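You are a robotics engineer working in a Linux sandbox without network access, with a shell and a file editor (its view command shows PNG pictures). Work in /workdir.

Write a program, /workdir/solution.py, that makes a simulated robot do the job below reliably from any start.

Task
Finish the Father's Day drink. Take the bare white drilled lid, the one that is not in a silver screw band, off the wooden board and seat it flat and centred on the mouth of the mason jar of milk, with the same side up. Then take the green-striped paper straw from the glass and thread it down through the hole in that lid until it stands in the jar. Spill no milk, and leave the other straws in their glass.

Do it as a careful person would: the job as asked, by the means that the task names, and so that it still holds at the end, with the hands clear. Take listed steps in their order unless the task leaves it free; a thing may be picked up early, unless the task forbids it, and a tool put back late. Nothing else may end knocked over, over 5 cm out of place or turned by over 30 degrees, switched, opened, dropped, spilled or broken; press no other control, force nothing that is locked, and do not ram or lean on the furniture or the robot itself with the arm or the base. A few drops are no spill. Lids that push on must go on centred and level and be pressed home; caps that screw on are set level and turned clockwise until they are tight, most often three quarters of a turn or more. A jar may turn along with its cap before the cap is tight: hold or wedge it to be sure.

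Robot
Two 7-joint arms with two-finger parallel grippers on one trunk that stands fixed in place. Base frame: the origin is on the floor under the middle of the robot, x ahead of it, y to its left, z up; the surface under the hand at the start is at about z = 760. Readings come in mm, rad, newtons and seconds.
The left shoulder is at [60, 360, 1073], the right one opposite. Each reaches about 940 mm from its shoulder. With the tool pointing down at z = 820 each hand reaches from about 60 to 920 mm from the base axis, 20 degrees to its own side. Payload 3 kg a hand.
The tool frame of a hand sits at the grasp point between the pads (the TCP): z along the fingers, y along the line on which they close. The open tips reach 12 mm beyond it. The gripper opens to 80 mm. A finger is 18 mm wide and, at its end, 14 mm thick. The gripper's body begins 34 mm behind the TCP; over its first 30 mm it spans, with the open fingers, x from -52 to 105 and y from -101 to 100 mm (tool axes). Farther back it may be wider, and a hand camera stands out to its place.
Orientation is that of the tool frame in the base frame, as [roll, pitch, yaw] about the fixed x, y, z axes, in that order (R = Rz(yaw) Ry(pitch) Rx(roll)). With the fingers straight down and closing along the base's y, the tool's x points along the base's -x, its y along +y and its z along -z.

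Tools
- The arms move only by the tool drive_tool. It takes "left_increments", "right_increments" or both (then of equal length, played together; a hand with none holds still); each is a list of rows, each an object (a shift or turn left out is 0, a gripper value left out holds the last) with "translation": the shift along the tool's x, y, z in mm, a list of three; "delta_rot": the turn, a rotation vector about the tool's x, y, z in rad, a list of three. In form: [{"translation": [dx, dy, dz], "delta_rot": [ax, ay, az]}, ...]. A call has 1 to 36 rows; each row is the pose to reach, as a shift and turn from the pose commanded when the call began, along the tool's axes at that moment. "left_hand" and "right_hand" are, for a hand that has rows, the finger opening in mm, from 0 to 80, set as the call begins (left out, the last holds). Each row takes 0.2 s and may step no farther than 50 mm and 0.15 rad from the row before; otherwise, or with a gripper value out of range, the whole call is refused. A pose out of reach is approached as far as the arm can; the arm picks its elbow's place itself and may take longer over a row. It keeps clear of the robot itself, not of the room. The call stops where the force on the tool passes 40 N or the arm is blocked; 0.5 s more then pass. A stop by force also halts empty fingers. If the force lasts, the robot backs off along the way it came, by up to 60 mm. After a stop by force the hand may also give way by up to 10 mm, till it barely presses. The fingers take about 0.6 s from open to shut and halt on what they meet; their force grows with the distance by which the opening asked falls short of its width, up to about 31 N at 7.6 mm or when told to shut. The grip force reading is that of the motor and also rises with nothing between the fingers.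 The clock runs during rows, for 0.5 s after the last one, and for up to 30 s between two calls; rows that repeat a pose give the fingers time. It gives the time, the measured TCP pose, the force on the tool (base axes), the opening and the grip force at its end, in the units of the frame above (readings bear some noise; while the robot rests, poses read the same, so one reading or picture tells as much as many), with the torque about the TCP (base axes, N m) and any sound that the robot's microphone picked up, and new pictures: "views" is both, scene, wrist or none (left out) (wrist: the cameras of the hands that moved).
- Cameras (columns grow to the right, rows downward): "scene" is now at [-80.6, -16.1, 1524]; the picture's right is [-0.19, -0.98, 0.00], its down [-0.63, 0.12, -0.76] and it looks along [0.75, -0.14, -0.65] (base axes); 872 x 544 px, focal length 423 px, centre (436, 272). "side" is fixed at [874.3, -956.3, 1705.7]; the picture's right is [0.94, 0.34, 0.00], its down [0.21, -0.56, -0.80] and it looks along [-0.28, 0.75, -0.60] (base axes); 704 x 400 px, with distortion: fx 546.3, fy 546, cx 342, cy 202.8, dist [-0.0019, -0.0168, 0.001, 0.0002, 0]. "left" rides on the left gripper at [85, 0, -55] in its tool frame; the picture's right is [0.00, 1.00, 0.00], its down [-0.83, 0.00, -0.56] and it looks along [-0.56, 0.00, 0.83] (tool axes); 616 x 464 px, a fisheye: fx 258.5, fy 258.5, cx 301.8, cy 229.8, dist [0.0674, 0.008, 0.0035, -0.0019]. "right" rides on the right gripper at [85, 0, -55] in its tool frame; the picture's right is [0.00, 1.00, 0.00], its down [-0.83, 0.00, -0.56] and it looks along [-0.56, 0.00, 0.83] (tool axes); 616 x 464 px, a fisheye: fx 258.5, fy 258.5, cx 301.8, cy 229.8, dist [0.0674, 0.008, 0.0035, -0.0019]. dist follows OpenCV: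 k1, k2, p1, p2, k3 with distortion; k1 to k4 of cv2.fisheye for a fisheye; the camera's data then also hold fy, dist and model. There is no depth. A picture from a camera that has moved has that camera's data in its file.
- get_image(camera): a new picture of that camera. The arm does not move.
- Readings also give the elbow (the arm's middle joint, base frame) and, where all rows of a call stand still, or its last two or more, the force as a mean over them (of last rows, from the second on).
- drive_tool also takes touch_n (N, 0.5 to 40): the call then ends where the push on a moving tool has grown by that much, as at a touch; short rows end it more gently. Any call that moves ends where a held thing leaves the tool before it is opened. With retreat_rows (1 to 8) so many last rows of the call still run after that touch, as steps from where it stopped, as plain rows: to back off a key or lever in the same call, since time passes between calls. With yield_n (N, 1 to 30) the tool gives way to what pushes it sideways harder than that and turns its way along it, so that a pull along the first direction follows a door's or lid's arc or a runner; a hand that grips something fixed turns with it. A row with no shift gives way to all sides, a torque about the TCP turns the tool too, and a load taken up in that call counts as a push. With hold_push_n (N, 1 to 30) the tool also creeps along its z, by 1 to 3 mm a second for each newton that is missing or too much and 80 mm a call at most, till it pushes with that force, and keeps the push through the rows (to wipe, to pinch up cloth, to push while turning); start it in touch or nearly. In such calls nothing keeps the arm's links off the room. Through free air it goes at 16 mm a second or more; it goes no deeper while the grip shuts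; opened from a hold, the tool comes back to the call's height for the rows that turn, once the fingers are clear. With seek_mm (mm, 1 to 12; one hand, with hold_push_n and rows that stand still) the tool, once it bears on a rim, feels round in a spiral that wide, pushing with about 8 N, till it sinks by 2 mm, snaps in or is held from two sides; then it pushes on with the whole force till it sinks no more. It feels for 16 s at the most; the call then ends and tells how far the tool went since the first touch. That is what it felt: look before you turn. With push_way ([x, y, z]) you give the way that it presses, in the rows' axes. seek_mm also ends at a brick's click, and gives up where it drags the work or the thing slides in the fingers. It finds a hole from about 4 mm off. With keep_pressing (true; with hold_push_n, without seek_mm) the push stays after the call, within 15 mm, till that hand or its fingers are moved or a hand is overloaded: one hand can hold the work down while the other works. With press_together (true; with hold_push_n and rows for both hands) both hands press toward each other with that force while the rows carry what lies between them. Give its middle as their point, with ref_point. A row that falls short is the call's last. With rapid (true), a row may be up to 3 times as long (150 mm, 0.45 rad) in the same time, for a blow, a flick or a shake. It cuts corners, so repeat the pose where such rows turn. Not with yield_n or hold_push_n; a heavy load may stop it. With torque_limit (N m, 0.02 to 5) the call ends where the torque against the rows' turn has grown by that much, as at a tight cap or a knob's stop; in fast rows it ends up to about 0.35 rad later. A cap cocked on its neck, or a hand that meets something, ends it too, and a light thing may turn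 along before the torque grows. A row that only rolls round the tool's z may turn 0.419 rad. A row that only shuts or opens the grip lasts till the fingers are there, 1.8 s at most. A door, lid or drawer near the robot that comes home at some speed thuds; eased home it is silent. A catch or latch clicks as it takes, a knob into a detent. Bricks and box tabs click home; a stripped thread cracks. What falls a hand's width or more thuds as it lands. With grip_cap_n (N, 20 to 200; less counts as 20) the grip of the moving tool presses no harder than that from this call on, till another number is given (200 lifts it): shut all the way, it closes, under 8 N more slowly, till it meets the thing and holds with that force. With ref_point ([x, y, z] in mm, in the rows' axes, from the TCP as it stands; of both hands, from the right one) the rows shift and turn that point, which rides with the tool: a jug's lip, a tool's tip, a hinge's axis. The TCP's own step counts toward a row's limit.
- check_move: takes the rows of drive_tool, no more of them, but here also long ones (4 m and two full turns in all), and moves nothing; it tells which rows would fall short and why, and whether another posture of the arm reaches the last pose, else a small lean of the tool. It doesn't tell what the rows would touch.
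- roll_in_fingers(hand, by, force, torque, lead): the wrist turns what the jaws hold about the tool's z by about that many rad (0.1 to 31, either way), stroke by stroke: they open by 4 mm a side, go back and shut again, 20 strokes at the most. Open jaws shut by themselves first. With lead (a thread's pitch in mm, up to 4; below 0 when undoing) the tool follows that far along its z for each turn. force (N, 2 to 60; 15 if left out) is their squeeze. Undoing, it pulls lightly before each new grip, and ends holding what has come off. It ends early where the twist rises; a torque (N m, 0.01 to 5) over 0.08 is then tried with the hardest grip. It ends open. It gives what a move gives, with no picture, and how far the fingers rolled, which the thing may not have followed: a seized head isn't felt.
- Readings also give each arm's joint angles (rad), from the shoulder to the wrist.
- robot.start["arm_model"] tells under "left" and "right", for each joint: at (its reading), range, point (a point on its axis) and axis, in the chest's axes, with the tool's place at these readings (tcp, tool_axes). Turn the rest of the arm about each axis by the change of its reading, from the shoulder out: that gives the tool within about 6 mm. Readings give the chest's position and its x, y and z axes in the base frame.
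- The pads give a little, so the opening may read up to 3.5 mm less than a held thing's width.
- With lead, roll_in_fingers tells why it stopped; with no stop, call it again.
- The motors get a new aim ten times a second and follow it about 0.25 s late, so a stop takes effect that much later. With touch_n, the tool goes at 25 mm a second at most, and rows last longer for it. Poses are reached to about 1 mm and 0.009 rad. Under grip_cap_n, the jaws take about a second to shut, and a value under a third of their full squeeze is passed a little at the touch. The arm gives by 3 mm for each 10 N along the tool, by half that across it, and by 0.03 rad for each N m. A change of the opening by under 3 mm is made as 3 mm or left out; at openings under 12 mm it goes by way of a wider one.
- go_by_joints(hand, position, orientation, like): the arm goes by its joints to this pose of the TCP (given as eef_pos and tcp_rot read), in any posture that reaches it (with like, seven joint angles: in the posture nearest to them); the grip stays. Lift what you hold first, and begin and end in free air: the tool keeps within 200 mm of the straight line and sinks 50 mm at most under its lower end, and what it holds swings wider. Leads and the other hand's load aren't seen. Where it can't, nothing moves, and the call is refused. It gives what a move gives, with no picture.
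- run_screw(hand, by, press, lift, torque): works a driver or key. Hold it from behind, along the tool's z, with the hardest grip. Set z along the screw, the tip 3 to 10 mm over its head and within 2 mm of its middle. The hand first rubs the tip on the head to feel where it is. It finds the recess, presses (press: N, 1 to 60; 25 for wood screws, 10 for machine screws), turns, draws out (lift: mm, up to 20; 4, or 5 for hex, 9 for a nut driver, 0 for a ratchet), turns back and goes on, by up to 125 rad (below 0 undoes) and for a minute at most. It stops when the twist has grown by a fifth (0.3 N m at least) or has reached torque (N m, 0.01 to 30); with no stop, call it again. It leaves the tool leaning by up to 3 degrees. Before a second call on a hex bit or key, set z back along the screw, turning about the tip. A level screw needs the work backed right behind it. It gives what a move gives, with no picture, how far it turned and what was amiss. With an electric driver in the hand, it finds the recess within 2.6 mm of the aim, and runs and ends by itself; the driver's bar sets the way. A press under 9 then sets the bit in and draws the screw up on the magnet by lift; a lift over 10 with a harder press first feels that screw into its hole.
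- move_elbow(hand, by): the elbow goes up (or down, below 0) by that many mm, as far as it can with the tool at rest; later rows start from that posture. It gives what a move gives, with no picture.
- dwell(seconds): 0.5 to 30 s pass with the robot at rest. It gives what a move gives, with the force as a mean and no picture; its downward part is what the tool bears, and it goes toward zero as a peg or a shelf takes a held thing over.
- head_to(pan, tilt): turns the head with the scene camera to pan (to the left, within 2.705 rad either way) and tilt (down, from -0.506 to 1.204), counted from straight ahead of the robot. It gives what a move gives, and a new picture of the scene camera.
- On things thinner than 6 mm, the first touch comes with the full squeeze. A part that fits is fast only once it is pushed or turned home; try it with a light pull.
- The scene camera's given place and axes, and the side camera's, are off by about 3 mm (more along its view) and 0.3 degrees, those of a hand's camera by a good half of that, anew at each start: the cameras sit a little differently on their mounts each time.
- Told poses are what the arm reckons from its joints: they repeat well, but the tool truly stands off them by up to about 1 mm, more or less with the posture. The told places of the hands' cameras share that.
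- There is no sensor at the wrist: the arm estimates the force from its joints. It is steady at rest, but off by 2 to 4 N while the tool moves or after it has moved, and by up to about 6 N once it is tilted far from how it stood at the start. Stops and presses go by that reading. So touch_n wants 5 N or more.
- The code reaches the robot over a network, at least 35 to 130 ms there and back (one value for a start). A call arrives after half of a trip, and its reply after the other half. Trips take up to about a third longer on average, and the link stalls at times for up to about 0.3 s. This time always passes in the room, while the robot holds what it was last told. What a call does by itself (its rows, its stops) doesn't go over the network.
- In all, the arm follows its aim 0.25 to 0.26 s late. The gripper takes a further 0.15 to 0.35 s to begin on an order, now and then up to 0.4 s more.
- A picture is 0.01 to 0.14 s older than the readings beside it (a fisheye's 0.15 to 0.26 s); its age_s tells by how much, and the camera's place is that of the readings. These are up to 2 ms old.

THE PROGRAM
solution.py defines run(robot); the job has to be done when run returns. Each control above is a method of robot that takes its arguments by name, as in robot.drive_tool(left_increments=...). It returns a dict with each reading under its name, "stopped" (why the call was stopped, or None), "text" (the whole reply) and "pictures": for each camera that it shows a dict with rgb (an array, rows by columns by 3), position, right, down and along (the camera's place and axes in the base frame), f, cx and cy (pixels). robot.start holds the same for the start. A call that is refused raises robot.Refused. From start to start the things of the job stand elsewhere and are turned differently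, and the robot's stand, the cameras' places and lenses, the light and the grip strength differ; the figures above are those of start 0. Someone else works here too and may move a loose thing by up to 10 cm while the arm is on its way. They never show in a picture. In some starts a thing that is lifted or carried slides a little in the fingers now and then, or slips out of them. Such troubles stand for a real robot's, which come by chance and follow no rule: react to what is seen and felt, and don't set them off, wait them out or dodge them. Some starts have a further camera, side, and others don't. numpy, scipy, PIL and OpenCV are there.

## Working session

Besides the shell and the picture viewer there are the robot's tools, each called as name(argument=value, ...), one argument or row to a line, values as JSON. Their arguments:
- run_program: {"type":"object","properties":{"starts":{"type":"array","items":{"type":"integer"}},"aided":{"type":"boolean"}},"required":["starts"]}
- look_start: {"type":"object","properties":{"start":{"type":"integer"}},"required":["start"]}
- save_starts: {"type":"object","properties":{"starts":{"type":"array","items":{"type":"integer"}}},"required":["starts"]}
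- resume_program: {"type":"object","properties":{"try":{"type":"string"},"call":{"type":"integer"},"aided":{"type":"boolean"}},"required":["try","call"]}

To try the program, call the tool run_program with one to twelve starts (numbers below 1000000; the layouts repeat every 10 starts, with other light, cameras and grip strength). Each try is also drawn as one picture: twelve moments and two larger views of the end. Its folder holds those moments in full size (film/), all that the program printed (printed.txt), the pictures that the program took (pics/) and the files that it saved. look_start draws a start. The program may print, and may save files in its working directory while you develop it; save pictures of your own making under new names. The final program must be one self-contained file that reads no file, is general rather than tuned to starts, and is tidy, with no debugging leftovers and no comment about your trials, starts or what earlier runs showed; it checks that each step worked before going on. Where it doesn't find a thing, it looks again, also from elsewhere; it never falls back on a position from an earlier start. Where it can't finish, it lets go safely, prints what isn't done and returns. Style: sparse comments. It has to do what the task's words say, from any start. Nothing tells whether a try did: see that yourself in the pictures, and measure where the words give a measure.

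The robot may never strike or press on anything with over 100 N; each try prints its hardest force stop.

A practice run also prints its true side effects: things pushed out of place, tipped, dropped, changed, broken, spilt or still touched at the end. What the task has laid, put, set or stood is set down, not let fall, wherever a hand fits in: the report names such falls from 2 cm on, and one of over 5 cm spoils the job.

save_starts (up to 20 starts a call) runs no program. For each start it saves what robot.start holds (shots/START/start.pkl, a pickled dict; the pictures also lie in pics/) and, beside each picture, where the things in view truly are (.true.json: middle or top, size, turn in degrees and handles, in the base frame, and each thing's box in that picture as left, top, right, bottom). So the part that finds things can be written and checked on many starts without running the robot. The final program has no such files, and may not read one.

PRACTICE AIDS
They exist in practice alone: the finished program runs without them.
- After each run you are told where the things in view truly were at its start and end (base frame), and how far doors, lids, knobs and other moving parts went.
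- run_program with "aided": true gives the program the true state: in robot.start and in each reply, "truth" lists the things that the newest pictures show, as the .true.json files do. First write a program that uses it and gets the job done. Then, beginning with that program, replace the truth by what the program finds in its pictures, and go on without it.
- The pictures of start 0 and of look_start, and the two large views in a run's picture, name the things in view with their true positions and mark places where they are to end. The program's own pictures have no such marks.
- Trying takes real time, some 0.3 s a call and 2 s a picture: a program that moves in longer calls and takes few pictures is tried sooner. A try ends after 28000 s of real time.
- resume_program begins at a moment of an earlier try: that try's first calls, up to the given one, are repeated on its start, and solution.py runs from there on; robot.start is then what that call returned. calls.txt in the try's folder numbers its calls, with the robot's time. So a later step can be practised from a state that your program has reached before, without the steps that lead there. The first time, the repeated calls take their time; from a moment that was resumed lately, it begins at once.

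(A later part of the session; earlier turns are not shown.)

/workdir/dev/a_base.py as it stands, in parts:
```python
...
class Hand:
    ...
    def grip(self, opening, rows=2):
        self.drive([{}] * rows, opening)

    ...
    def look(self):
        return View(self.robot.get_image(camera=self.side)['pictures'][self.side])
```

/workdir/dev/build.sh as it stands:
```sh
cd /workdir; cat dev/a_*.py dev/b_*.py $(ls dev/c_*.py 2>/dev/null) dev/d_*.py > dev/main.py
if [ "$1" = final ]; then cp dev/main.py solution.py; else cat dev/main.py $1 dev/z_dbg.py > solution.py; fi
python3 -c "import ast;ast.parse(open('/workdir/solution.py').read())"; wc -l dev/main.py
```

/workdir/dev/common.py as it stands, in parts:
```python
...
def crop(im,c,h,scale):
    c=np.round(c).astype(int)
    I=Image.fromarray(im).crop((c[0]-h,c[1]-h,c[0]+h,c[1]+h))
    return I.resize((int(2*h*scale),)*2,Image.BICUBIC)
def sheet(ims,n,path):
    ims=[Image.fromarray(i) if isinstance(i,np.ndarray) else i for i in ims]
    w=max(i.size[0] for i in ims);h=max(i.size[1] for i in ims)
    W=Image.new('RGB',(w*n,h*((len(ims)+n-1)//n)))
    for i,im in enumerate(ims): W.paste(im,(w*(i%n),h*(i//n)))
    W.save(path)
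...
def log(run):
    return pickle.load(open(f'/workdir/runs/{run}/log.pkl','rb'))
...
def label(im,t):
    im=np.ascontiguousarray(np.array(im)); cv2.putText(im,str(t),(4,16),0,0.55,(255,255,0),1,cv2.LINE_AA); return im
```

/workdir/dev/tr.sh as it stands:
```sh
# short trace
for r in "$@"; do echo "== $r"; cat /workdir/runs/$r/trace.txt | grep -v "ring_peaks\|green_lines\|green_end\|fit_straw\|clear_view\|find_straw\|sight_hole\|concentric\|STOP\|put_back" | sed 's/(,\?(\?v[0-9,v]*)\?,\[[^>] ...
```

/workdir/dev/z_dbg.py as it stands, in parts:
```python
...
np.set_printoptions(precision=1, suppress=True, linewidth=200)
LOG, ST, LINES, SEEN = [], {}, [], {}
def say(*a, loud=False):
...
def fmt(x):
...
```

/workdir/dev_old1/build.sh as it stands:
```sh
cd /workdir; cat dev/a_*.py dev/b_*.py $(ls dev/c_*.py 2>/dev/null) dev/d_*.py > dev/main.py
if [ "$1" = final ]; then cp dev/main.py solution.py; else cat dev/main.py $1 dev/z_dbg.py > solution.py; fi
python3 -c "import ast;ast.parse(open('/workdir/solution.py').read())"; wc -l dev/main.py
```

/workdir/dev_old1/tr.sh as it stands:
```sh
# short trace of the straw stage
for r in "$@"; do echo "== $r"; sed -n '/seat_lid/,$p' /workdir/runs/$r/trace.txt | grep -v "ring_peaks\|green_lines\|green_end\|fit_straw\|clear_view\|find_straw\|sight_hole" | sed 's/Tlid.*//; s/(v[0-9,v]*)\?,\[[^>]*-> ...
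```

run_program(
  starts=[40,41,42,48,49],
  aided=true,
)

```text
start 40: the program ran to its end; ended at 199 s after 103 calls; force stops 0; side effects: none; picture: runs/039_start40/film.png
truly, at the start (base frame, mm): drilled jar lid middle [550.0, 170.0, 795.0], turned -90.0 degrees; mason jar middle [461.0, -98.0, 821.0], turned -115.0 degrees; paper straw middle [852.0, -226.0, 858.0], turned -156.0 degrees; bottle cap middle [510.0, -430.0, 977.0], turned -105.0 degrees; pine backing board middle [591.0, 240.0, 776.0], turned -90.0 degrees; original almond milk bottle middle [510.0, -430.0, 871.0], turned -105.0 degrees; screw band middle [653.0, 83.0, 801.0], turned -15.0 degrees; pilot-holed jar lid middle [653.0, 83.0, 796.0], turned -15.0 degrees; drill chuck middle [753.0, 94.0, 796.0], turned to -0.0 degrees (shut 0.0, open 360.0); clippers handle middle [663.0, -200.0, 765.0], turned to 20.0 degrees (shut 0.0, open 20.0)
truly, at the end (base frame, mm): drilled jar lid middle [462.0, -98.0, 882.0], turned -85.0 degrees; mason jar middle [461.0, -98.0, 821.0], turned -114.0 degrees; paper straw middle [462.0, -98.0, 863.0], turned -79.0 degrees; bottle cap middle [510.0, -430.0, 977.0], turned -105.0 degrees; original almond milk bottle middle [510.0, -430.0, 871.0], turned -105.0 degrees; chalk marker middle [532.0, 531.0, 768.0], turned -86.0 degrees; marker cap middle [582.0, 535.0, 768.0], turned -86.0 degrees; tall chalkboard sticker middle [491.0, 610.0, 761.0], turned -94.0 degrees; pine backing board middle [591.0, 240.0, 776.0], turned -90.0 degrees
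truly, parts that move: drill chuck turns from 0 (shut) to 360 (open) degrees: -0 at the start, -0 to -0 on the way, -0 at the end; clippers handle turns from 0 (shut) to 20 (open) degrees: 20 at the start, 20 to 20 on the way, 20 at the end; drill speed switch slides from 0 (shut) to 9 (open) mm: 0 at the start, 0 to 0 on the way, 0 at the end; drill trigger slides from 0 (shut) to 7 (open) mm: -0 at the start, -0 to -0 on the way, -0 at the end; drill direction switch slides from -4 (shut) to 4 (open) mm: 4 at the start, 4 to 4 on the way, 4 at the end
t=199 pics=38 real=286

start 41: the program ran to its end; ended at 367 s after 193 calls; force stops 0; side effects: none; picture: runs/039_start41/film.png
truly, at the start (base frame, mm): drilled jar lid middle [650.0, 220.0, 795.0], turned -90.0 degrees; mason jar middle [604.0, -231.0, 821.0], turned -24.0 degrees; paper straw middle [952.0, -176.0, 858.0], turned -156.0 degrees; bottle cap middle [610.0, -380.0, 977.0], turned -105.0 degrees; original almond milk bottle middle [610.0, -380.0, 871.0], turned -105.0 degrees; screw band middle [753.0, 133.0, 801.0], turned -15.0 degrees; pine backing board middle [691.0, 290.0, 776.0], turned -90.0 degrees; pilot-holed jar lid middle [753.0, 133.0, 796.0], turned -15.0 degrees; centre punch middle [766.0, -298.0, 765.0], turned -15.0 degrees; clippers handle middle [763.0, -150.0, 765.0], turned to 20.0 degrees (shut 0.0, open 20.0)
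truly, at the end (base frame, mm): drilled jar lid middle [603.0, -224.0, 882.0], turned 166.0 degrees; mason jar middle [603.0, -231.0, 821.0], turned -23.0 degrees; paper straw middle [952.0, -176.0, 858.0], turned -156.0 degrees; bottle cap middle [610.0, -380.0, 977.0], turned -105.0 degrees; original almond milk bottle middle [610.0, -380.0, 871.0], turned -105.0 degrees; chalk marker middle [632.0, 581.0, 768.0], turned -86.0 degrees
truly, parts that move: clippers handle turns from 0 (shut) to 20 (open) degrees: 20 at the start, 20 to 20 on the way, 20 at the end; kitchen scale tare button slides from 0 (shut) to 2 (open) mm: -0 at the start, -0 to -0 on the way, -0 at the end; drill chuck turns from 0 (shut) to 360 (open) degrees: -0 at the start, -0 to -0 on the way, -0 at the end; drill trigger slides from 0 (shut) to 7 (open) mm: -0 at the start, -0 to -0 on the way, -0 at the end; drill speed switch slides from 0 (shut) to 9 (open) mm: 0 at the start, 0 to 0 on the way, 0 at the end; drill direction switch slides from -4 (shut) to 4 (open) mm: 4 at the start, 4 to 4 on the way, 4 at the end
Not done: the lid is not seated and the straw is not in the jar (the lid would not sit centred on the jar)
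t=367 pics=66 real=509

start 42: the program ran to its end; ended at 170 s after 93 calls; force stops 0; side effects: none; picture: runs/039_start42/film.png
truly, at the start (base frame, mm): drilled jar lid middle [550.0, 220.0, 795.0], turned -90.0 degrees; mason jar middle [466.0, -124.0, 821.0], turned 103.0 degrees; paper straw middle [852.0, -176.0, 858.0], turned -156.0 degrees; bottle cap middle [510.0, -380.0, 977.0], turned -105.0 degrees; screw band middle [653.0, 133.0, 801.0], turned -15.0 degrees; pine backing board middle [591.0, 290.0, 776.0], turned -90.0 degrees; pilot-holed jar lid middle [653.0, 133.0, 796.0], turned -15.0 degrees; original almond milk bottle middle [510.0, -380.0, 871.0], turned -105.0 degrees; drill chuck middle [753.0, 144.0, 796.0], turned to -0.0 degrees (shut 0.0, open 360.0); centre punch middle [666.0, -298.0, 765.0], turned -15.0 degrees; paper straw middle [853.0, -143.0, 859.0], turned 110.0 degrees; drill trigger middle [842.0, 156.0, 795.0], slid to -0.0 (shut 0.0, open 7.0); drill direction switch middle [849.0, 131.0, 798.0], slid to 4.0 (shut -4.0, open 4.0); drill speed switch middle [815.0, 81.0, 794.0], slid to 0.0 (shut 0.0, open 9.0); clippers handle middle [663.0, -150.0, 765.0], turned to 20.0 degrees (shut 0.0, open 20.0); wire clippers middle [699.0, -161.0, 765.0], turned 70.0 degrees
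truly, at the end (base frame, mm): drilled jar lid middle [467.0, -124.0, 882.0], turned -98.0 degrees; mason jar middle [466.0, -124.0, 821.0], turned 103.0 degrees; paper straw middle [467.0, -124.0, 863.0], turned -67.0 degrees; bottle cap middle [510.0, -380.0, 977.0], turned -105.0 degrees; original almond milk bottle middle [510.0, -380.0, 871.0], turned -105.0 degrees; chalk marker middle [532.0, 581.0, 768.0], turned -86.0 degrees; pine backing board middle [591.0, 290.0, 776.0], turned -90.0 degrees; marker cap middle [582.0, 585.0, 768.0], turned -86.0 degrees; kitchen scale tare button middle [664.0, -520.0, 779.0], slid to -0.0 (shut 0.0, open 2.0)
truly, parts that move: drill chuck turns from 0 (shut) to 360 (open) degrees: -0 at the start, -0 to -0 on the way, -0 at the end; drill trigger slides from 0 (shut) to 7 (open) mm: -0 at the start, -0 to -0 on the way, -0 at the end; drill direction switch slides from -4 (shut) to 4 (open) mm: 4 at the start, 4 to 4 on the way, 4 at the end; drill speed switch slides from 0 (shut) to 9 (open) mm: 0 at the start, 0 to 0 on the way, 0 at the end; clippers handle turns from 0 (shut) to 20 (open) degrees: 20 at the start, 20 to 20 on the way, 20 at the end; kitchen scale tare button slides from 0 (shut) to 2 (open) mm: -0 at the start, -0 to -0 on the way, -0 at the end
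t=170 pics=33 real=232

start 48: the program ran to its end; ended at 174 s after 96 calls; force stops 0; side effects: none; picture: runs/039_start48/film.png
truly, at the start (base frame, mm): drilled jar lid middle [550.0, 220.0, 795.0], turned -90.0 degrees; mason jar middle [456.0, -59.0, 821.0], turned -114.0 degrees; paper straw middle [852.0, -176.0, 858.0], turned -156.0 degrees; bottle cap middle [510.0, -380.0, 977.0], turned -105.0 degrees; original almond milk bottle middle [510.0, -380.0, 871.0], turned -105.0 degrees; clippers handle middle [663.0, -150.0, 765.0], turned to 20.0 degrees (shut 0.0, open 20.0); pine backing board middle [591.0, 290.0, 776.0], turned -90.0 degrees; screw band middle [653.0, 133.0, 801.0], turned -15.0 degrees; centre punch middle [666.0, -298.0, 765.0], turned -15.0 degrees; wire clippers middle [699.0, -162.0, 765.0], turned 70.0 degrees; pilot-holed jar lid middle [653.0, 133.0, 796.0], turned -15.0 degrees; drill chuck middle [753.0, 144.0, 796.0], turned to -0.0 degrees (shut 0.0, open 360.0)
truly, at the end (base frame, mm): drilled jar lid middle [457.0, -59.0, 882.0], turned -90.0 degrees; mason jar middle [456.0, -59.0, 821.0], turned -114.0 degrees; paper straw middle [457.0, -59.0, 863.0], turned -68.0 degrees; bottle cap middle [510.0, -380.0, 977.0], turned -105.0 degrees; original almond milk bottle middle [510.0, -380.0, 871.0], turned -105.0 degrees; chalk marker middle [532.0, 581.0, 768.0], turned -86.0 degrees; pine backing board middle [591.0, 290.0, 776.0], turned -90.0 degrees; marker cap middle [583.0, 585.0, 768.0], turned -86.0 degrees; kitchen scale tare button middle [664.0, -520.0, 779.0], slid to -0.0 (shut 0.0, open 2.0)
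truly, parts that move: clippers handle turns from 0 (shut) to 20 (open) degrees: 20 at the start, 20 to 20 on the way, 20 at the end; drill chuck turns from 0 (shut) to 360 (open) degrees: -0 at the start, -0 to -0 on the way, -0 at the end; kitchen scale tare button slides from 0 (shut) to 2 (open) mm: -0 at the start, -0 to -0 on the way, -0 at the end; drill speed switch slides from 0 (shut) to 9 (open) mm: 0 at the start, 0 to 0 on the way, 0 at the end; drill trigger slides from 0 (shut) to 7 (open) mm: -0 at the start, -0 to -0 on the way, -0 at the end; drill direction switch slides from -4 (shut) to 4 (open) mm: 4 at the start, 4 to 4 on the way, 4 at the end
t=174 pics=33 real=243

start 49: the program ran to its end; ended at 790 s after 574 calls; force stops 2, the hardest at 65 N; side effects: straw broken; picture: runs/039_start49/film.png
truly, at the start (base frame, mm): drilled jar lid middle [650.0, 170.0, 795.0], turned -90.0 degrees; mason jar middle [680.0, -78.0, 821.0], turned 109.0 degrees; paper straw middle [952.0, -226.0, 858.0], turned -156.0 degrees; bottle cap middle [610.0, -430.0, 977.0], turned -105.0 degrees; original almond milk bottle middle [610.0, -430.0, 871.0], turned -105.0 degrees; pine backing board middle [691.0, 240.0, 776.0], turned -90.0 degrees; screw band middle [753.0, 83.0, 801.0], turned -15.0 degrees; pilot-holed jar lid middle [753.0, 83.0, 796.0], turned -15.0 degrees; drill chuck middle [853.0, 94.0, 796.0], turned to -0.0 degrees (shut 0.0, open 360.0); clippers handle middle [763.0, -200.0, 765.0], turned to 20.0 degrees (shut 0.0, open 20.0); centre punch middle [766.0, -348.0, 765.0], turned -15.0 degrees; wire clippers middle [799.0, -212.0, 765.0], turned 70.0 degrees
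truly, at the end (base frame, mm): drilled jar lid middle [680.0, -79.0, 882.0], turned -78.0 degrees; mason jar middle [680.0, -78.0, 821.0], turned 109.0 degrees; paper straw middle [953.0, -226.0, 857.0], turned -132.0 degrees; bottle cap middle [610.0, -430.0, 977.0], turned -105.0 degrees; original almond milk bottle middle [610.0, -430.0, 871.0], turned -105.0 degrees; chalk marker middle [632.0, 531.0, 768.0], turned -86.0 degrees
truly, parts that move: drill chuck turns from 0 (shut) to 360 (open) degrees: -0 at the start, -0 to -0 on the way, -0 at the end; clippers handle turns from 0 (shut) to 20 (open) degrees: 20 at the start, 20 to 20 on the way, 20 at the end; drill speed switch slides from 0 (shut) to 9 (open) mm: 0 at the start, 0 to 0 on the way, 0 at the end; drill direction switch slides from -4 (shut) to 4 (open) mm: 4 at the start, 4 to 4 on the way, 4 at the end; drill trigger slides from 0 (shut) to 7 (open) mm: -0 at the start, -0 to -0 on the way, -0 at the end; kitchen scale tare button slides from 0 (shut) to 2 (open) mm: -0 at the start, -0 to -0 on the way, -0 at the end
Not done: the straw is not in the jar (the green-striped straw was not found)
t=790 pics=84 real=845
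```

```bash
cd /workdir && bash dev/tr.sh 039_start41 | grep -v "short\|grasp_yaw" | cut -c1-135 | head -60
```

```text
== 039_start41
 12.0 pinpoint: (,right,[ 603. -232. 868.],jar_from_above) -> [ 602.2 -231.7 868. ] 
 14.1 find_jar: () -> None Tjar=[604.0, -231.0, 821.0]/0
 28.8 pinpoint: (,left,[651. 219.5 795. ],lid_from_above) -> [649. 220.5 795. ] 
 28.8 find_lid: () -> [649. 220.5 795. ] Tlid=[650.0, 220.0, 795.0]/0
 45.8 hole_in_hand (left,v9,[-0.3 -0.1 10.6]) -> [-2.3 -0.2 10.6] 
 48.1 pick_lid: (,left,[649. 220.5 795. ],-1.57) -> ([-0.3 -0.1 10.6],[-2.3 -0.2 10.6]) Tlid=[649.0, 220.0, 795.0]/0
 49.8 hole_in_hand (left,v10,[-0.3 -0.1 10.6]) -> [-2.7 -1.1 10.6] 
 54.5 move_lid: (,left,[604.9 177. 795. ],[-0.3 -0.1 10.6],[-2.3 -0.2 10.6]) -> True Tlid=[606.0, 177.0, 795.0]/0
 75.3 pinpoint: (,right,[606. 176. 795.],lid_from_above) -> [604. 175.2 795. ] 
 75.3 find_lid: () -> [604. 175.2 795. ] Tlid=[606.0, 177.0, 795.0]/0
 93.0 hole_in_hand (right,v17,[ 0.2 0.2 10.6]) -> [-1.8 -0. 10.6] 
 95.3 pick_lid: (,right,[604. 175.2 795. ],0.00) -> ([ 0.2 0.2 10.6],[-1.8 -0. 10.6]) Tlid=[606.0, 175.0, 795.0]/0
 99.4 jar_shift -> 0.50 Tjar=[604.0, -231.0, 821.0]/0
 99.4 hole_in_hand (right,v18,[ 0.2 0.2 10.6]) -> [-1. -1.7 10.6] 
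 104.3 move_lid: (,right,[ 602.2 -231.7 882. ],[ 0.2 0.2 10.6],[-1.8 -0. 10.6]) -> True Tlid=[603.0, -233.0, 882.0]/0
 116.1 pinpoint: (,right,[ 602.2 -231.7 882. ],lid_from_above) -> [ 600.9 -234.1 882. ] 
 125.5 hole_in_hand (right,v22,[ 0.1 -0. 10.6]) -> [ 8.3 0.1 10.6] 
 128.2 pick_lid: (,right,[ 600.9 -234.1 882. ],-1.57) -> ([ 0.1 -0. 10.6],[ 8.3 0.1 10.6]) Tlid=[602.0, -233.0, 882.0]/0
 129.7 jar_shift -> 0.00 Tjar=[604.0, -231.0, 821.0]/0
 129.7 hole_in_hand (right,v23,[ 0.1 -0. 10.6]) -> [-0.8 -1.7 10.6] 
 134.8 move_lid: (,right,[ 602.2 -231.7 882. ],[ 0.1 -0. 10.6],[ 8.3 0.1 10.6]) -> True Tlid=[603.0, -222.0, 882.0]/0
 147.9 pinpoint: (,right,[ 602.2 -231.7 882. ],lid_from_above) -> [ 601. -222.6 882. ] 
 157.2 hole_in_hand (right,v28,[-0.1 0. 10.6]) -> [ 6.8 -0.5 10.6] 
 159.5 pick_lid: (,right,[ 601. -222.6 882. ],-1.57) -> ([-0.1 0. 10.6],[ 6.8 -0.5 10.6]) Tlid=[601.0, -221.0, 882.0]/0
 161.1 jar_shift -> 0.71 Tjar=[604.0, -231.0, 821.0]/0
 161.1 hole_in_hand (right,v29,[-0.1 0. 10.6]) -> [-0.6 -1.5 10.6] 
 166.2 move_lid: (,right,[ 602.2 -231.7 882. ],[-0.1 0. 10.6],[ 6.8 -0.5 10.6]) -> True Tlid=[603.0, -223.0, 882.0]/0
 179.3 pinpoint: (,right,[ 602.2 -231.7 882. ],lid_from_above) -> [ 601.6 -223.5 882. ] 
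 188.6 hole_in_hand (right,v34,[ 0.2 -0.1 10.6]) -> [ 7.1 -0.3 10.6] 
 190.9 pick_lid: (,right,[ 601.6 -223.5 882. ],-1.57) -> ([ 0.2 -0.1 10.6],[ 7.1 -0.3 10.6]) Tlid=[603.0, -223.0, 882.0]/0
 192.4 jar_shift -> 0.50 Tjar=[604.0, -231.0, 821.0]/0
 192.4 hole_in_hand (right,v35,[ 0.2 -0.1 10.6]) -> [ 0.2 -1.8 10.6] 
 197.4 move_lid: (,right,[ 602.2 -231.7 882. ],[ 0.2 -0.1 10.6],[ 7.1 -0.3 10.6]) -> True Tlid=[603.0, -224.0, 882.0]/0
 209.2 pinpoint: (,right,[ 602.2 -231.7 882. ],lid_from_above) -> [ 600.8 -224.7 882. ] 
 218.4 hole_in_hand (right,v39,[ 0.5 0.3 10.6]) -> [ 6.5 0.6 10.6] 
 220.7 pick_lid: (,right,[ 600.8 -224.7 882. ],-1.57) -> ([ 0.5 0.3 10.6],[ 6.5 0.6 10.6]) Tlid=[602.0, -224.0, 882.0]/1
 222.3 jar_shift -> 0.71 Tjar=[603.0, -231.0, 821.0]/0
 222.3 hole_in_hand (right,v40,[ 0.5 0.3 10.6]) -> [-1.2 -1.9 10.6] 
 227.2 move_lid: (,right,[ 602.2 -231.7 882. ],[ 0.5 0.3 10.6],[ 6.5 0.6 10.6]) -> True Tlid=[603.0, -223.0, 882.0]/0
 240.3 pinpoint: (,right,[ 602.2 -231.7 882. ],lid_from_above) -> [ 601.3 -224.1 882. ] 
 249.5 hole_in_hand (right,v45,[ 0.4 0.1 10.6]) -> [ 6.3 0.2 10.6] 
 251.9 pick_lid: (,right,[ 601.3 -224.1 882. ],-1.57) -> ([ 0.4 0.1 10.6],[ 6.3 0.2 10.6]) Tlid=[603.0, -223.0, 882.0]/0
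 253.5 jar_shift -> 0.50 Tjar=[603.0, -231.0, 821.0]/0
 253.5 hole_in_hand (right,v46,[ 0.4 0.1 10.6]) -> [-0.9 -1.6 10.6] 
 258.4 move_lid: (,right,[ 602.2 -231.7 882. ],[ 0.4 0.1 10.6],[ 6.3 0.2 10.6]) -> True Tlid=[603.0, -223.0, 882.0]/0
 270.4 pinpoint: (,right,[ 602.2 -231.7 882. ],lid_from_above) -> [ 601.3 -224.5 882. ] 
 279.6 hole_in_hand (right,v50,[-0. 0.1 10.6]) -> [ 6.9 -0.2 10.6] 
 282.3 pick_lid: (,right,[ 601.3 -224.5 882. ],-1.57) -> ([-0. 0.1 10.6],[ 6.9 -0.2 10.6]) Tlid=[602.0, -223.0, 882.0]/0
 283.8 jar_shift -> 1.12 Tjar=[603.0, -231.0, 821.0]/0
 283.8 hole_in_hand (right,v51,[-0. 0.1 10.6]) -> [-0.4 -1.6 10.6] 
 288.7 move_lid: (,right,[ 602.2 -231.7 882. ],[-0. 0.1 10.6],[ 6.9 -0.2 10.6]) -> True Tlid=[603.0, -222.0, 882.0]/0
 301.7 pinpoint: (,right,[ 602.2 -231.7 882. ],lid_from_above) -> [ 601.4 -223.3 882. ] 
 310.9 hole_in_hand (right,v56,[ 0.1 0.5 10.6]) -> [ 7.2 0.6 10.6] 
 313.4 pick_lid: (,right,[ 601.4 -223.3 882. ],-1.57) -> ([ 0.1 0.5 10.6],[ 7.2 0.6 10.6]) Tlid=[602.0, -222.0, 882.0]/0
 315.0 jar_shift -> 1.00 Tjar=[603.0, -231.0, 821.0]/0
 315.0 hole_in_hand (right,v57,[ 0.1 0.5 10.6]) -> [-0.5 -1.9 10.6] 
 320.4 move_lid: (,right,[ 602.2 -231.7 882. ],[ 0.1 0.5 10.6],[ 7.2 0.6 10.6]) -> True Tlid=[603.0, -222.0, 882.0]/0
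 333.2 pinpoint: (,right,[ 602.2 -231.7 882. ],lid_from_above) -> [ 601.1 -223.3 882. ] 
 342.4 hole_in_hand (right,v62,[ 0.2 0.3 10.6]) -> [ 6.8 0.3 10.6] 
```

```bash
cd /workdir && sed -n '/ run:/,$p' runs/039_start49/trace.txt | grep -v "ring_peaks\|concentric\|clear_view\|sight_hole" | sed 's/  */ /g' | cut -c1-420 | head -50
```

```text
 106.6 run: () -> [679.3 -79.1 882. ] 
 116.9 green_lines ((v20,v21,v22),([ 570. -480.],[1130. 80.])) -> (([ 915.6 -240.8 942.5],[ 0.422 0.127 -0.898])) 
 130.7 fit_straw ((v23,v24,v25),[ 915.6 -240.8 942.5],[ 0.422 0.127 -0.898],0,130) -> ([ 917.9 -237.9 944. ],[ 0.411 0.126 -0.903]) Tstraw=[952.0, -226.0, 858.0]/25
 130.7 green_end (v23,[ 917.9 -237.9 944. ],[-0.411 -0.126 0.903],-40) -> 1.50 
 130.7 green_end (v24,[ 917.9 -237.9 944. ],[-0.411 -0.126 0.903],-40) -> 1.00 
 130.7 green_end (v25,[ 917.9 -237.9 944. ],[-0.411 -0.126 0.903],-40) -> -2.50 
 130.7 study: (,[ 915.6 -240.8 942.5],[ 0.422 0.127 -0.898]) -> ([ 917.3 -238.1 945.3],[ 0.411 0.126 -0.903]) 
 130.7 find_straw: (,()) -> ([ 917.3 -238.1 945.3],[ 0.411 0.126 -0.903]) Tstraw=[952.0, -226.0, 858.0]/25
 130.7 in_jar: (,[ 917.3 -238.1 945.3],[ 0.411 0.126 -0.903]) -> False Tjar=[680.0, -78.0, 821.0]/0
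 147.3 fit_straw ((v29),[ 917.3 -238.1 945.3],[ 0.411 0.126 -0.903],0,100) -> ([ 917.8 -239.7 945.4],[ 0.408 0.135 -0.903]) Tstraw=[952.0, -226.0, 858.0]/25
 147.3 green_end (v29,[ 917.8 -239.7 945.4],[-0.408 -0.135 0.903],-40) -> -2.00 (6.0 0.1) (5.2 0.2) (6.5 0.0) (5.1 0.0) (6.1 0.1) (6.5 0.0) (4.6 0.0) (5.5 0.0) (5.0 0.1) (6.0 0.1) (6.0 0.1) (6.0 0.2) (5.8 0.0) (5.8 0.0) (5.7 0.1) (5.4 0.0) (4.8 0.1) (5.5 0.0) (5.2 0.1) (6.5 0.0) (5.1 0.1) (6.1 0.1) (6.3 0.1) (6.6 0.1) (5.2 0.0) (6.3 0.1) (6.6 0.0) (5.2 0.1) (6.5 0.1) (5.0 0.0) (6.0 0.0) (6.0 0.1) (6.0 0.0) (6.0 0.1) 
 257.5 pinch: () -> False 
 261.2 draw_straw: (,[ 917.3 -238.1 945.3],[ 0.411 0.126 -0.903]) -> False Tstraw=[953.0, -226.0, 858.0]/26
 270.5 green_lines ((v30,v31,v32),([ 570. -480.],[1130. 80.])) -> (([ 918.3 -241. 935.8],[ 0.419 0.136 -0.898])) 
 284.5 fit_straw ((v33,v34,v35),[ 918.3 -241. 935.8],[ 0.419 0.136 -0.898],0,130) -> ([ 920.4 -238.9 937. ],[ 0.415 0.154 -0.897]) Tstraw=[953.0, -226.0, 858.0]/26
 284.5 green_end (v33,[ 920.4 -238.9 937. ],[-0.415 -0.154 0.897],-40) -> 7.50 
 284.5 green_end (v34,[ 920.4 -238.9 937. ],[-0.415 -0.154 0.897],-40) -> 11.00 
 284.5 green_end (v35,[ 920.4 -238.9 937. ],[-0.415 -0.154 0.897],-40) -> 5.00 
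 284.5 study: (,[ 918.3 -241. 935.8],[ 0.419 0.136 -0.898]) -> ([ 915.9 -240.6 946.9],[ 0.415 0.154 -0.897]) 
 284.5 find_straw: (,()) -> ([ 915.9 -240.6 946.9],[ 0.415 0.154 -0.897]) Tstraw=[953.0, -226.0, 858.0]/26
 284.5 in_jar: (,[ 915.9 -240.6 946.9],[ 0.415 0.154 -0.897]) -> False Tjar=[680.0, -78.0, 821.0]/0
 300.6 fit_straw ((v39),[ 915.9 -240.6 946.9],[ 0.415 0.154 -0.897],0,100) -> ([ 916. -241.1 946.9],[ 0.42 0.141 -0.896]) Tstraw=[953.0, -226.0, 858.0]/26
 300.6 green_end (v39,[ 916. -241.1 946.9],[-0.42 -0.141 0.896],-40) -> -5.00 (6.6 0.0) (5.2 0.0) (6.5 0.0) (4.8 0.1) (5.5 0.1) (5.2 0.1) (6.5 0.0) (5.1 0.1) (6.1 0.1) (6.1 0.0) (6.5 0.1) (5.0 0.0) (5.8 0.0) (5.7 0.1) (5.2 0.0) (4.6 0.1) (5.4 0.1) (4.8 0.1) (5.5 0.1) (5.1 0.0) (6.1 0.1) (6.1 0.0) (6.5 0.0) (5.0 0.0) (5.7 0.1) (5.5 0.1) (5.0 0.0) (5.8 0.1) (5.8 0.1) (5.7 0.0) (5.5 0.1) (5.0 0.1) (5.8 0.1) (5.8 0.1) (5
 409.6 pinch: () -> False 
 413.3 draw_straw: (,[ 915.9 -240.6 946.9],[ 0.415 0.154 -0.897]) -> False Tstraw=[953.0, -226.0, 857.0]/26
 422.6 green_lines ((v40,v41,v42),([ 570. -480.],[1130. 80.])) -> (([ 912.4 -244.6 941.2],[ 0.462 0.187 -0.867])) 
 436.7 fit_straw ((v43,v44,v45),[ 912.4 -244.6 941.2],[ 0.462 0.187 -0.867],0,130) -> ([ 916.4 -240.9 944.1],[ 0.421 0.166 -0.892]) Tstraw=[953.0, -226.0, 857.0]/26
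 436.7 green_end (v43,[ 916.4 -240.9 944.1],[-0.421 -0.166 0.892],-40) -> -1.50 
 436.7 green_end (v44,[ 916.4 -240.9 944.1],[-0.421 -0.166 0.892],-40) -> 1.00 
 436.7 green_end (v45,[ 916.4 -240.9 944.1],[-0.421 -0.166 0.892],-40) -> -2.00 
 436.7 study: (,[ 912.4 -244.6 941.2],[ 0.462 0.187 -0.867]) -> ([ 916. -241. 945.],[ 0.421 0.166 -0.892]) 
 436.7 find_straw: (,()) -> ([ 916. -241. 945.],[ 0.421 0.166 -0.892]) Tstraw=[953.0, -226.0, 857.0]/26
 436.7 in_jar: (,[ 916. -241. 945.],[ 0.421 0.166 -0.892]) -> False Tjar=[680.0, -78.0, 821.0]/0
 452.8 fit_straw ((v49),[ 916. -241. 945.],[ 0.421 0.166 -0.892],0,100) -> ([ 916.7 -242.9 945. ],[ 0.42 0.168 -0.892]) Tstraw=[953.0, -226.0, 857.0]/26
 452.8 green_end (v49,[ 916.7 -242.9 945. ],[-0.42 -0.168 0.892],-40) -> -4.50 (5.5 0.1) (5.2 0.0) (6.5 0.0) (5.0 0.1) (5.8 0.2) (5.8 0.1) (5.5 0.0) (5.1 0.0) (6.1 0.1) (6.3 0.0) (4.6 0.0) (5.4 0.1) (4.6 0.0) (5.4 0.0) (5.0 0.2) (5.8 0.0) (5.5 0.0) (5.1 0.2) (6.1 0.2) (6.5 0.1) (5.0 0.0) (5.8 0.0) (5.8 0.1) (5.7 0.0) (5.2 0.1) (6.6 0.0) (5.2 0.0) (6.5 0.1) (5.1 0.0) (6.1 0.0) (6.5 0.1) (4.6 0.1) (5.4 0.1) (4.8 0.1) (
 561.6 pinch: () -> False 
 565.4 draw_straw: (,[ 916. -241. 945.],[ 0.421 0.166 -0.892]) -> False Tstraw=[953.0, -226.0, 857.0]/26
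 574.4 green_lines ((v50,v51,v52),([ 570. -480.],[1130. 80.])) -> (([ 913.7 -244. 941.8],[ 0.437 0.168 -0.884])) 
 588.8 fit_straw ((v53,v54,v55),[ 913.7 -244. 941.8],[ 0.437 0.168 -0.884],0,130) -> ([ 916.4 -241.3 943.7],[ 0.422 0.167 -0.891]) Tstraw=[953.0, -226.0, 857.0]/26
 588.8 green_end (v53,[ 916.4 -241.3 943.7],[-0.422 -0.167 0.891],-40) -> -2.00 
 588.8 green_end (v54,[ 916.4 -241.3 943.7],[-0.422 -0.167 0.891],-40) -> 0.50 
 588.8 green_end (v55,[ 916.4 -241.3 943.7],[-0.422 -0.167 0.891],-40) -> -3.50 
 588.8 study: (,[ 913.7 -244. 941.8],[ 0.437 0.168 -0.884]) -> ([ 916.1 -241.4 944.1],[ 0.422 0.167 -0.891]) 
 588.8 find_straw: (,()) -> ([ 916.1 -241.4 944.1],[ 0.422 0.167 -0.891]) Tstraw=[953.0, -226.0, 857.0]/26
 588.8 in_jar: (,[ 916.1 -241.4 944.1],[ 0.422 0.167 -0.891]) -> False Tjar=[680.0, -78.0, 821.0]/0
 605.0 fit_straw ((v59),[ 916.1 -241.4 944.1],[ 0.422 0.167 -0.891],0,100) -> ([ 916.6 -242.6 944.1],[ 0.42 0.171 -0.891]) Tstraw=[953.0, -226.0, 857.0]/26
 605.0 green_end (v59,[ 916.6 -242.6 944.1],[-0.42 -0.171 0.891],-40) -> -2.00 (5.0 0.0) (6.1 0.0) (6.1 0.0) (6.5 0.1) (4.6 0.2) (5.5 0.1) (5.0 0.1) (5.8 0.1) (5.8 0.1) (5.8 0.0) (5.5 0.1) (5.1 0.0) (6.1 0.0) (6.5 0.1) (5.0 0.1) (5.8 0.1) (5.5 0.0) (5.2 0.0) (6.5 0.1) (5.1 0.2) (6.1 0.0) (6.1 0.0) (6.5 0.0) (5.0 0.0) (5.7 0.1) (5.4 0.1) (4.8 0.1) (5.5 0.0) (5.2 0.1) (6.6 0.1) (5.1 0.0) (6.1 0.1) (6.5 0.2) (5.0 0.1) (
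 713.9 pinch: () -> False 
 717.6 draw_straw: (,[ 916.1 -241.4 944.1],[ 0.422 0.167 -0.891]) -> False Tstraw=[953.0, -226.0, 857.0]/26
 726.4 green_lines ((v60,v61,v62),([ 570. -480.],[1130. 80.])) -> () 
```

```bash
cd /workdir && sed -n '/726.4/,$p' runs/039_start49/trace.txt | cut -c1-220; bash dev/tr.sh 039_start49 | grep -v "short\|grasp_yaw" | cut -c1-135 | head -22; cd dev; python3 - <<'E'
from common import *
L=log('039_start41'); M=log('039_start49')
sheet([label(L[i]['pic']['rgb'],i) for i in (17,18,22,23)]+[label(M[i]['pic']['rgb'],i) for i in (25,29)],3,'/workdir/pics/a.png')
E
```

```text
 726.4 green_lines ((v60,v61,v62),([ 570. -480.],[1130.   80.])) -> () 
 732.5 green_lines ((v63,v64,v65),([ 320. -480.],[880.  80.])) -> () 
 742.1 green_lines ((v66,v67,v68),([570. -80.],[1130.  480.])) -> () 
 751.0 STOP stopped in row 2 (right hand): the force on the tool passed its limit 
 751.0   short right [ 537.7  305.4 1093. ] at [ 432.8  215.  1094.5] F [1.2, -1.3, 0.2] call 545
 751.0 green_lines ((v69,v70,v71),([320. -80.],[880. 480.])) -> () 
 758.8 green_lines ((v72,v73,v74),([ 570. -480.],[1130.   80.])) -> () 
 765.1 green_lines ((v75,v76,v77),([ 320. -480.],[880.  80.])) -> () 
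 774.6 green_lines ((v78,v79,v80),([570. -80.],[1130.  480.])) -> () 
 784.0 STOP stopped in row 2 (right hand): the force on the tool passed its limit 
 784.0   short right [ 537.7  305.4 1093. ] at [ 431.   215.  1095.3] F [-0.7, 0.0, 0.1] call 571
 784.0 green_lines ((v81,v82,v83),([320. -80.],[880. 480.])) -> () 
 784.0 put_back (left) -> None 
 784.0 put_back (right) -> None 
 788.2   short right [ 430. -420. 1140.] at [ 423.9 -417.9 1149.5] F [0.7, 1.1, 2.2] call 573
== 039_start49
 10.7 pinpoint: (,left,[679.5 -80.5 868. ],jar_from_above) -> [679.5 -78.6 868. ] 
 13.4 find_jar: () -> None Tjar=[680.0, -78.0, 821.0]/0
 27.1 pinpoint: (,left,[648. 167. 795.],lid_from_above) -> [649. 169.4 795. ] 
 27.1 find_lid: () -> [649. 169.4 795. ] Tlid=[650.0, 170.0, 795.0]/0
 43.9 hole_in_hand (left,v9,[ 0.3 -0.2 10.6]) -> [ 1. -1.4 10.6] 
 46.1 pick_lid: (,left,[649. 169.4 795. ],-1.57) -> ([ 0.3 -0.2 10.6],[ 1. -1.4 10.6]) Tlid=[649.0, 169.0, 795.0]/0
 47.5 move_lid: (,left,[679.5 -78.6 882. ],[ 0.3 -0.2 10.6],[ 1. -1.4 10.6]) -> False Tlid=[649.0, 170.0, 795.0]/0
 68.8 pinpoint: (,left,[648. 167. 795.],lid_from_above) -> [647.8 169.1 795. ] 
 68.8 find_lid: () -> [647.8 169.1 795. ] Tlid=[649.0, 170.0, 795.0]/0
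 86.0 hole_in_hand (left,v16,[-0.1 0.3 10.6]) -> [ 0.9 -1. 10.6] 
 87.9 pick_lid: (,left,[647.8 169.1 795. ],-1.57) -> ([-0.1 0.3 10.6],[ 0.9 -1. 10.6]) Tlid=[648.0, 169.0, 795.0]/0
 90.9 jar_shift -> 1.12 Tjar=[680.0, -78.0, 821.0]/0
 90.9 hole_in_hand (left,v17,[-0.1 0.3 10.6]) -> [ 1.1 -1.5 10.6] 
 95.9 move_lid: (,left,[679.5 -78.6 882. ],[-0.1 0.3 10.6],[ 0.9 -1. 10.6]) -> True Tlid=[680.0, -79.0, 882.0]/0
 106.6 pinpoint: (,left,[679.5 -78.6 882. ],lid_from_above) -> [679.3 -79.1 882. ] 
 106.6 run: () -> [679.3 -79.1 882. ] 
 130.7 study: (,[ 915.6 -240.8 942.5],[ 0.422 0.127 -0.898]) -> ([ 917.3 -238.1 945.3],[ 0.411 0.126 -0.903]) 
 130.7 in_jar: (,[ 917.3 -238.1 945.3],[ 0.411 0.126 -0.903]) -> False Tjar=[680.0, -78.0, 821.0]/0
 257.5 pinch: () -> False 
 261.2 draw_straw: (,[ 917.3 -238.1 945.3],[ 0.411 0.126 -0.903]) -> False Tstraw=[953.0, -226.0, 858.0]/26
 284.5 study: (,[ 918.3 -241. 935.8],[ 0.419 0.136 -0.898]) -> ([ 915.9 -240.6 946.9],[ 0.415 0.154 -0.897]) 
```

View /workdir/pics/a.png

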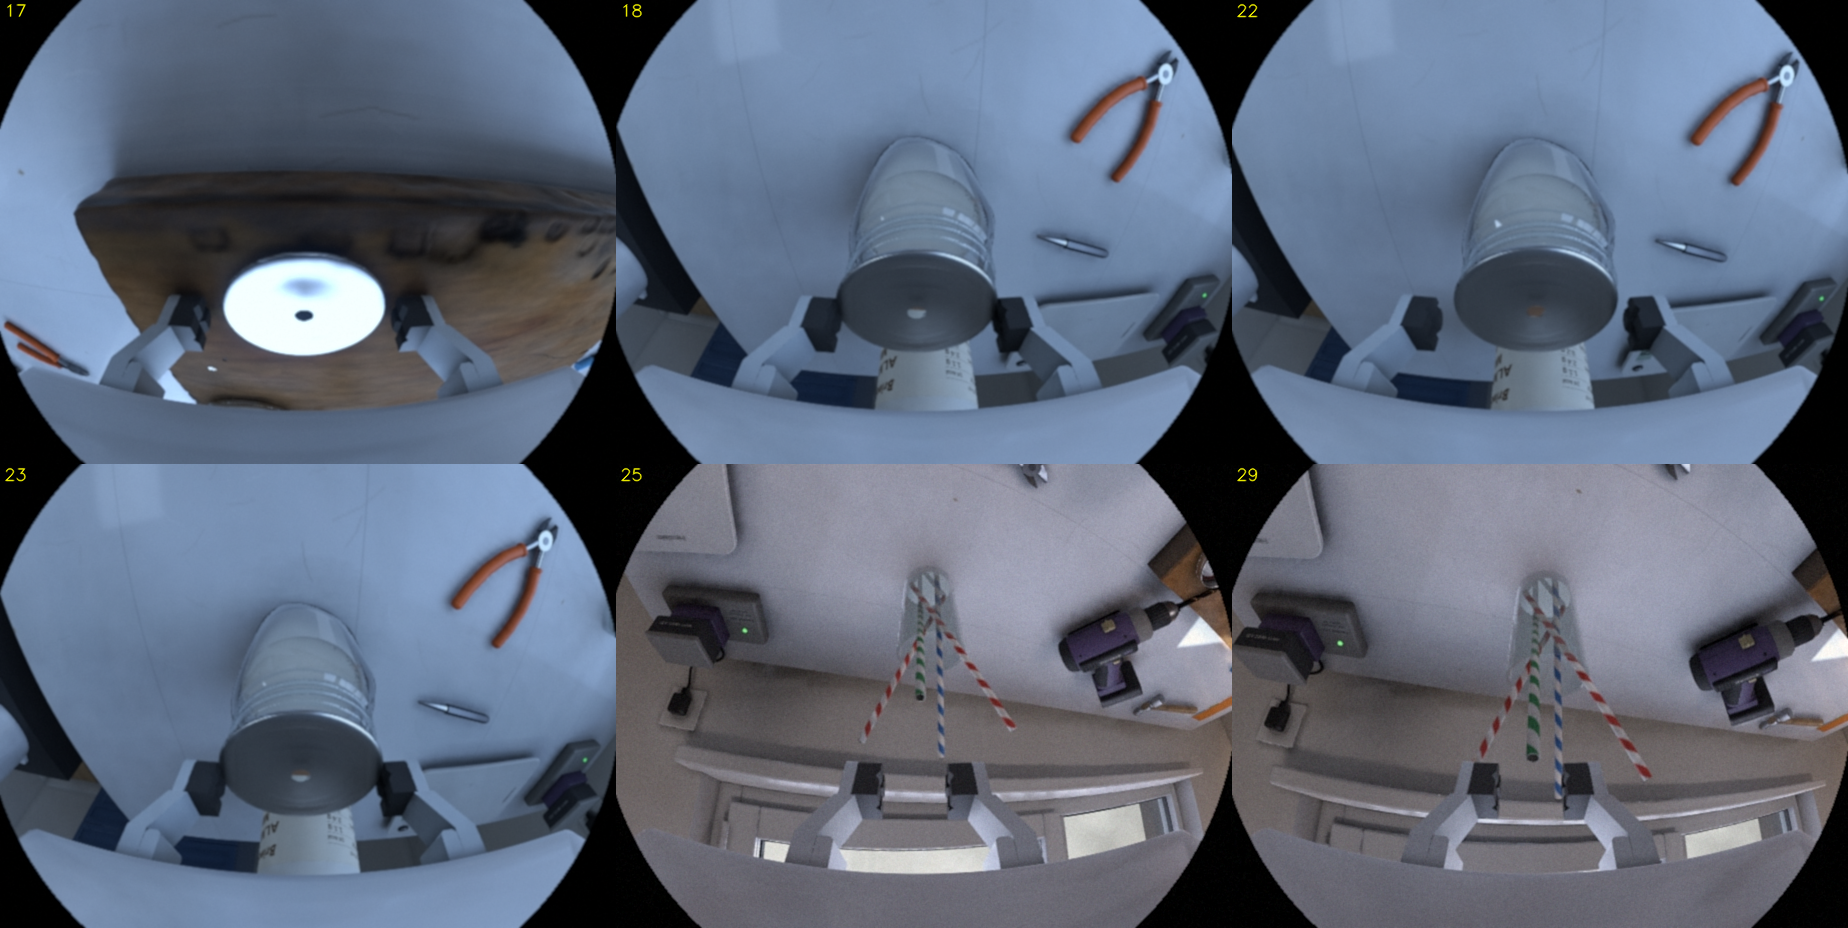

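```bash
cd /workdir && grep -n " 14[0-9]\.\| 15[0-3]\." runs/039_start49/calls.txt; cat > dev/x5.py <<'E'

def run(robot):
    H = Hand(robot, 'right')
    print(H.pos, fmt(H.rot[:, 2]), fmt(H.rot[:, 1]), ST['right_joint angles'])
    H.look()
    for k in range(5):
        H.grip(12.5, 1); H.grip(5.67); H.look()
        T = SEEN['paper straw']; print(H.opening, H.squeeze, T['centre'], T['tilt'], H.pos)
E
bash dev/build.sh dev/x5.py
```

```text
69:69 140.8 s drive_tool
70:70 140.8 s get_image
71:71 142.3 s drive_tool
72:72 142.3 s get_image
73:73 146.0 s drive_tool
74:74 147.3 s drive_tool
75:75 147.4 s get_image
76:76 149.4 s drive_tool
77:77 150.4 s drive_tool
78:78 151.6 s drive_tool
79:79 152.8 s drive_tool
824 dev/main.py
```

resume_program(
  try="039_start49",
  call=76,
  aided=true,
)

```text
start 49: the program ran to its end; ended at 152 s after 3 calls; force stops 0; side effects: straw is still touched; picture: runs/040_start49/film.png
truly, at the start (base frame, mm): drilled jar lid middle [650.0, 170.0, 795.0], turned -90.0 degrees; mason jar middle [680.0, -78.0, 821.0], turned 109.0 degrees; paper straw middle [952.0, -226.0, 858.0], turned -156.0 degrees; bottle cap middle [610.0, -430.0, 977.0], turned -105.0 degrees; original almond milk bottle middle [610.0, -430.0, 871.0], turned -105.0 degrees; pine backing board middle [691.0, 240.0, 776.0], turned -90.0 degrees; screw band middle [753.0, 83.0, 801.0], turned -15.0 degrees; pilot-holed jar lid middle [753.0, 83.0, 796.0], turned -15.0 degrees; drill chuck middle [853.0, 94.0, 796.0], turned to -0.0 degrees (shut 0.0, open 360.0); clippers handle middle [763.0, -200.0, 765.0], turned to 20.0 degrees (shut 0.0, open 20.0); centre punch middle [766.0, -348.0, 765.0], turned -15.0 degrees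; wire clippers middle [799.0, -212.0, 765.0], turned 70.0 degrees
truly, at the end (base frame, mm): drilled jar lid middle [680.0, -79.0, 882.0], turned -78.0 degrees; mason jar middle [680.0, -78.0, 821.0], turned 109.0 degrees; paper straw middle [953.0, -227.0, 858.0], turned -153.0 degrees; paper straw middle [953.0, -194.0, 859.0], turned 110.0 degrees; paper straw middle [987.0, -227.0, 859.0], turned -70.0 degrees; paper straw middle [988.0, -195.0, 858.0], turned 24.0 degrees; straw glass middle [970.0, -210.0, 813.0], turned -90.0 degrees; wire clippers middle [799.0, -212.0, 765.0], turned 70.0 degrees; clippers handle middle [763.0, -200.0, 765.0], turned to 20.0 degrees (shut 0.0, open 20.0); centre punch middle [766.0, -348.0, 765.0], turned -15.0 degrees; screw band middle [753.0, 83.0, 801.0], turned -15.0 degrees; pilot-holed jar lid middle [753.0, 83.0, 796.0], turned -15.0 degrees; drill speed switch middle [915.0, 30.0, 794.0], slid to 0.0 (shut 0.0, open 9.0); drill chuck middle [853.0, 94.0, 796.0], turned to -0.0 degrees (shut 0.0, open 360.0); kitchen scale middle [850.0, -515.0, 769.0], turned -90.0 degrees; pine backing board middle [691.0, 240.0, 776.0], turned -90.0 degrees
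truly, parts that move: drill chuck turns from 0 (shut) to 360 (open) degrees: -0 at the start, -0 to -0 on the way, -0 at the end; clippers handle turns from 0 (shut) to 20 (open) degrees: 20 at the start, 20 to 20 on the way, 20 at the end; drill speed switch slides from 0 (shut) to 9 (open) mm: 0 at the start, 0 to 0 on the way, 0 at the end; drill direction switch slides from -4 (shut) to 4 (open) mm: 4 at the start, 4 to 4 on the way, 4 at the end; drill trigger slides from 0 (shut) to 7 (open) mm: -0 at the start, -0 to -0 on the way, -0 at the end; kitchen scale tare button slides from 0 (shut) to 2 (open) mm: -0 at the start, -0 to -0 on the way, -0 at the end
[ 927.4 -235.3  923.4] [ 0.413  0.12  -0.903] [-0.29   0.957 -0.005] [0.115, 1.126, 0.038, 0.813, 0.051, 0.763, -0.199]
Traceback (most recent call last):
  File "solution.py", line 901, in run
    try: _run(Spy(robot))
         ~~~~^^^^^^^^^^^^
  File "solution.py", line 831, in run
    H.grip(12.5, 1); H.grip(5.67); H.look()
                     ~~~~~~^^^^^^
  File "solution.py", line 896, in _grip
    if opening < 10: LINES[-1] += ' (%.1f %.1f)' % (self.opening, self.squeeze)
                     ~~~~~^^^^
IndexError: list index out of range

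t=152 pics=1 real=4
```

```bash
cd /workdir && sed -i 's/^LOG, ST, LINES, SEEN = \[\], {}, \[\], {}/LOG, ST, LINES, SEEN = [], {}, [""], {}/' dev/z_dbg.py && bash dev/build.sh dev/x5.py
```

```text
824 dev/main.py
```

resume_program(
  try="039_start49",
  call=76,
  aided=true,
)

```text
start 49: the program ran to its end; ended at 162 s after 16 calls; force stops 0; side effects: straw broken; picture: runs/041_start49/film.png
truly, at the start (base frame, mm): drilled jar lid middle [650.0, 170.0, 795.0], turned -90.0 degrees; mason jar middle [680.0, -78.0, 821.0], turned 109.0 degrees; paper straw middle [952.0, -226.0, 858.0], turned -156.0 degrees; bottle cap middle [610.0, -430.0, 977.0], turned -105.0 degrees; original almond milk bottle middle [610.0, -430.0, 871.0], turned -105.0 degrees; pine backing board middle [691.0, 240.0, 776.0], turned -90.0 degrees; screw band middle [753.0, 83.0, 801.0], turned -15.0 degrees; pilot-holed jar lid middle [753.0, 83.0, 796.0], turned -15.0 degrees; drill chuck middle [853.0, 94.0, 796.0], turned to -0.0 degrees (shut 0.0, open 360.0); clippers handle middle [763.0, -200.0, 765.0], turned to 20.0 degrees (shut 0.0, open 20.0); centre punch middle [766.0, -348.0, 765.0], turned -15.0 degrees; wire clippers middle [799.0, -212.0, 765.0], turned 70.0 degrees
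truly, at the end (base frame, mm): drilled jar lid middle [680.0, -79.0, 882.0], turned -78.0 degrees; mason jar middle [680.0, -78.0, 821.0], turned 109.0 degrees; paper straw middle [953.0, -226.0, 858.0], turned -141.0 degrees; paper straw middle [981.0, -231.0, 857.0], turned -69.0 degrees; paper straw middle [960.0, -190.0, 857.0], turned 112.0 degrees; paper straw middle [990.0, -199.0, 858.0], turned 26.0 degrees; straw glass middle [970.0, -210.0, 813.0], turned -90.0 degrees; wire clippers middle [799.0, -212.0, 765.0], turned 70.0 degrees; clippers handle middle [763.0, -200.0, 765.0], turned to 20.0 degrees (shut 0.0, open 20.0); centre punch middle [766.0, -348.0, 765.0], turned -15.0 degrees; screw band middle [753.0, 83.0, 801.0], turned -15.0 degrees; pilot-holed jar lid middle [753.0, 83.0, 796.0], turned -15.0 degrees; drill speed switch middle [915.0, 30.0, 794.0], slid to 0.0 (shut 0.0, open 9.0); drill chuck middle [853.0, 94.0, 796.0], turned to -0.0 degrees (shut 0.0, open 360.0); kitchen scale middle [850.0, -515.0, 769.0], turned -90.0 degrees; pine backing board middle [691.0, 240.0, 776.0], turned -90.0 degrees
truly, parts that move: drill chuck turns from 0 (shut) to 360 (open) degrees: -0 at the start, -0 to -0 on the way, -0 at the end; clippers handle turns from 0 (shut) to 20 (open) degrees: 20 at the start, 20 to 20 on the way, 20 at the end; drill speed switch slides from 0 (shut) to 9 (open) mm: 0 at the start, 0 to 0 on the way, 0 at the end
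[ 927.4 -235.3  923.4] [ 0.413  0.12  -0.903] [-0.29   0.957 -0.005] [0.115, 1.126, 0.038, 0.813, 0.051, 0.763, -0.199]
6.0 0.1 [953.0, -227.0, 858.0] 25 [ 927.3 -235.4  923.2]
4.8 0.2 [953.0, -226.0, 858.0] 26 [ 927.2 -235.4  923.1]
5.5 0.1 [953.0, -226.0, 858.0] 26 [ 927.2 -235.5  923.1]
5.2 0.1 [953.0, -226.0, 858.0] 26 [ 927.2 -235.5  923.1]
6.5 0.0 [953.0, -226.0, 858.0] 26 [ 927.3 -235.5  923.1]
t=162 pics=6 real=21
```

```bash
cd /workdir/dev && python3 - <<'E'
from common import *
import glob,os
r=os.path.basename(sorted(glob.glob('/workdir/runs/*_start49'))[-1]); print(r)
L=log(r)
sheet([crop(e['pic']['rgb'],(302,300),70,4) for e in L[:6]],3,'/workdir/pics/a.png')
E
```

```text
041_start49
```

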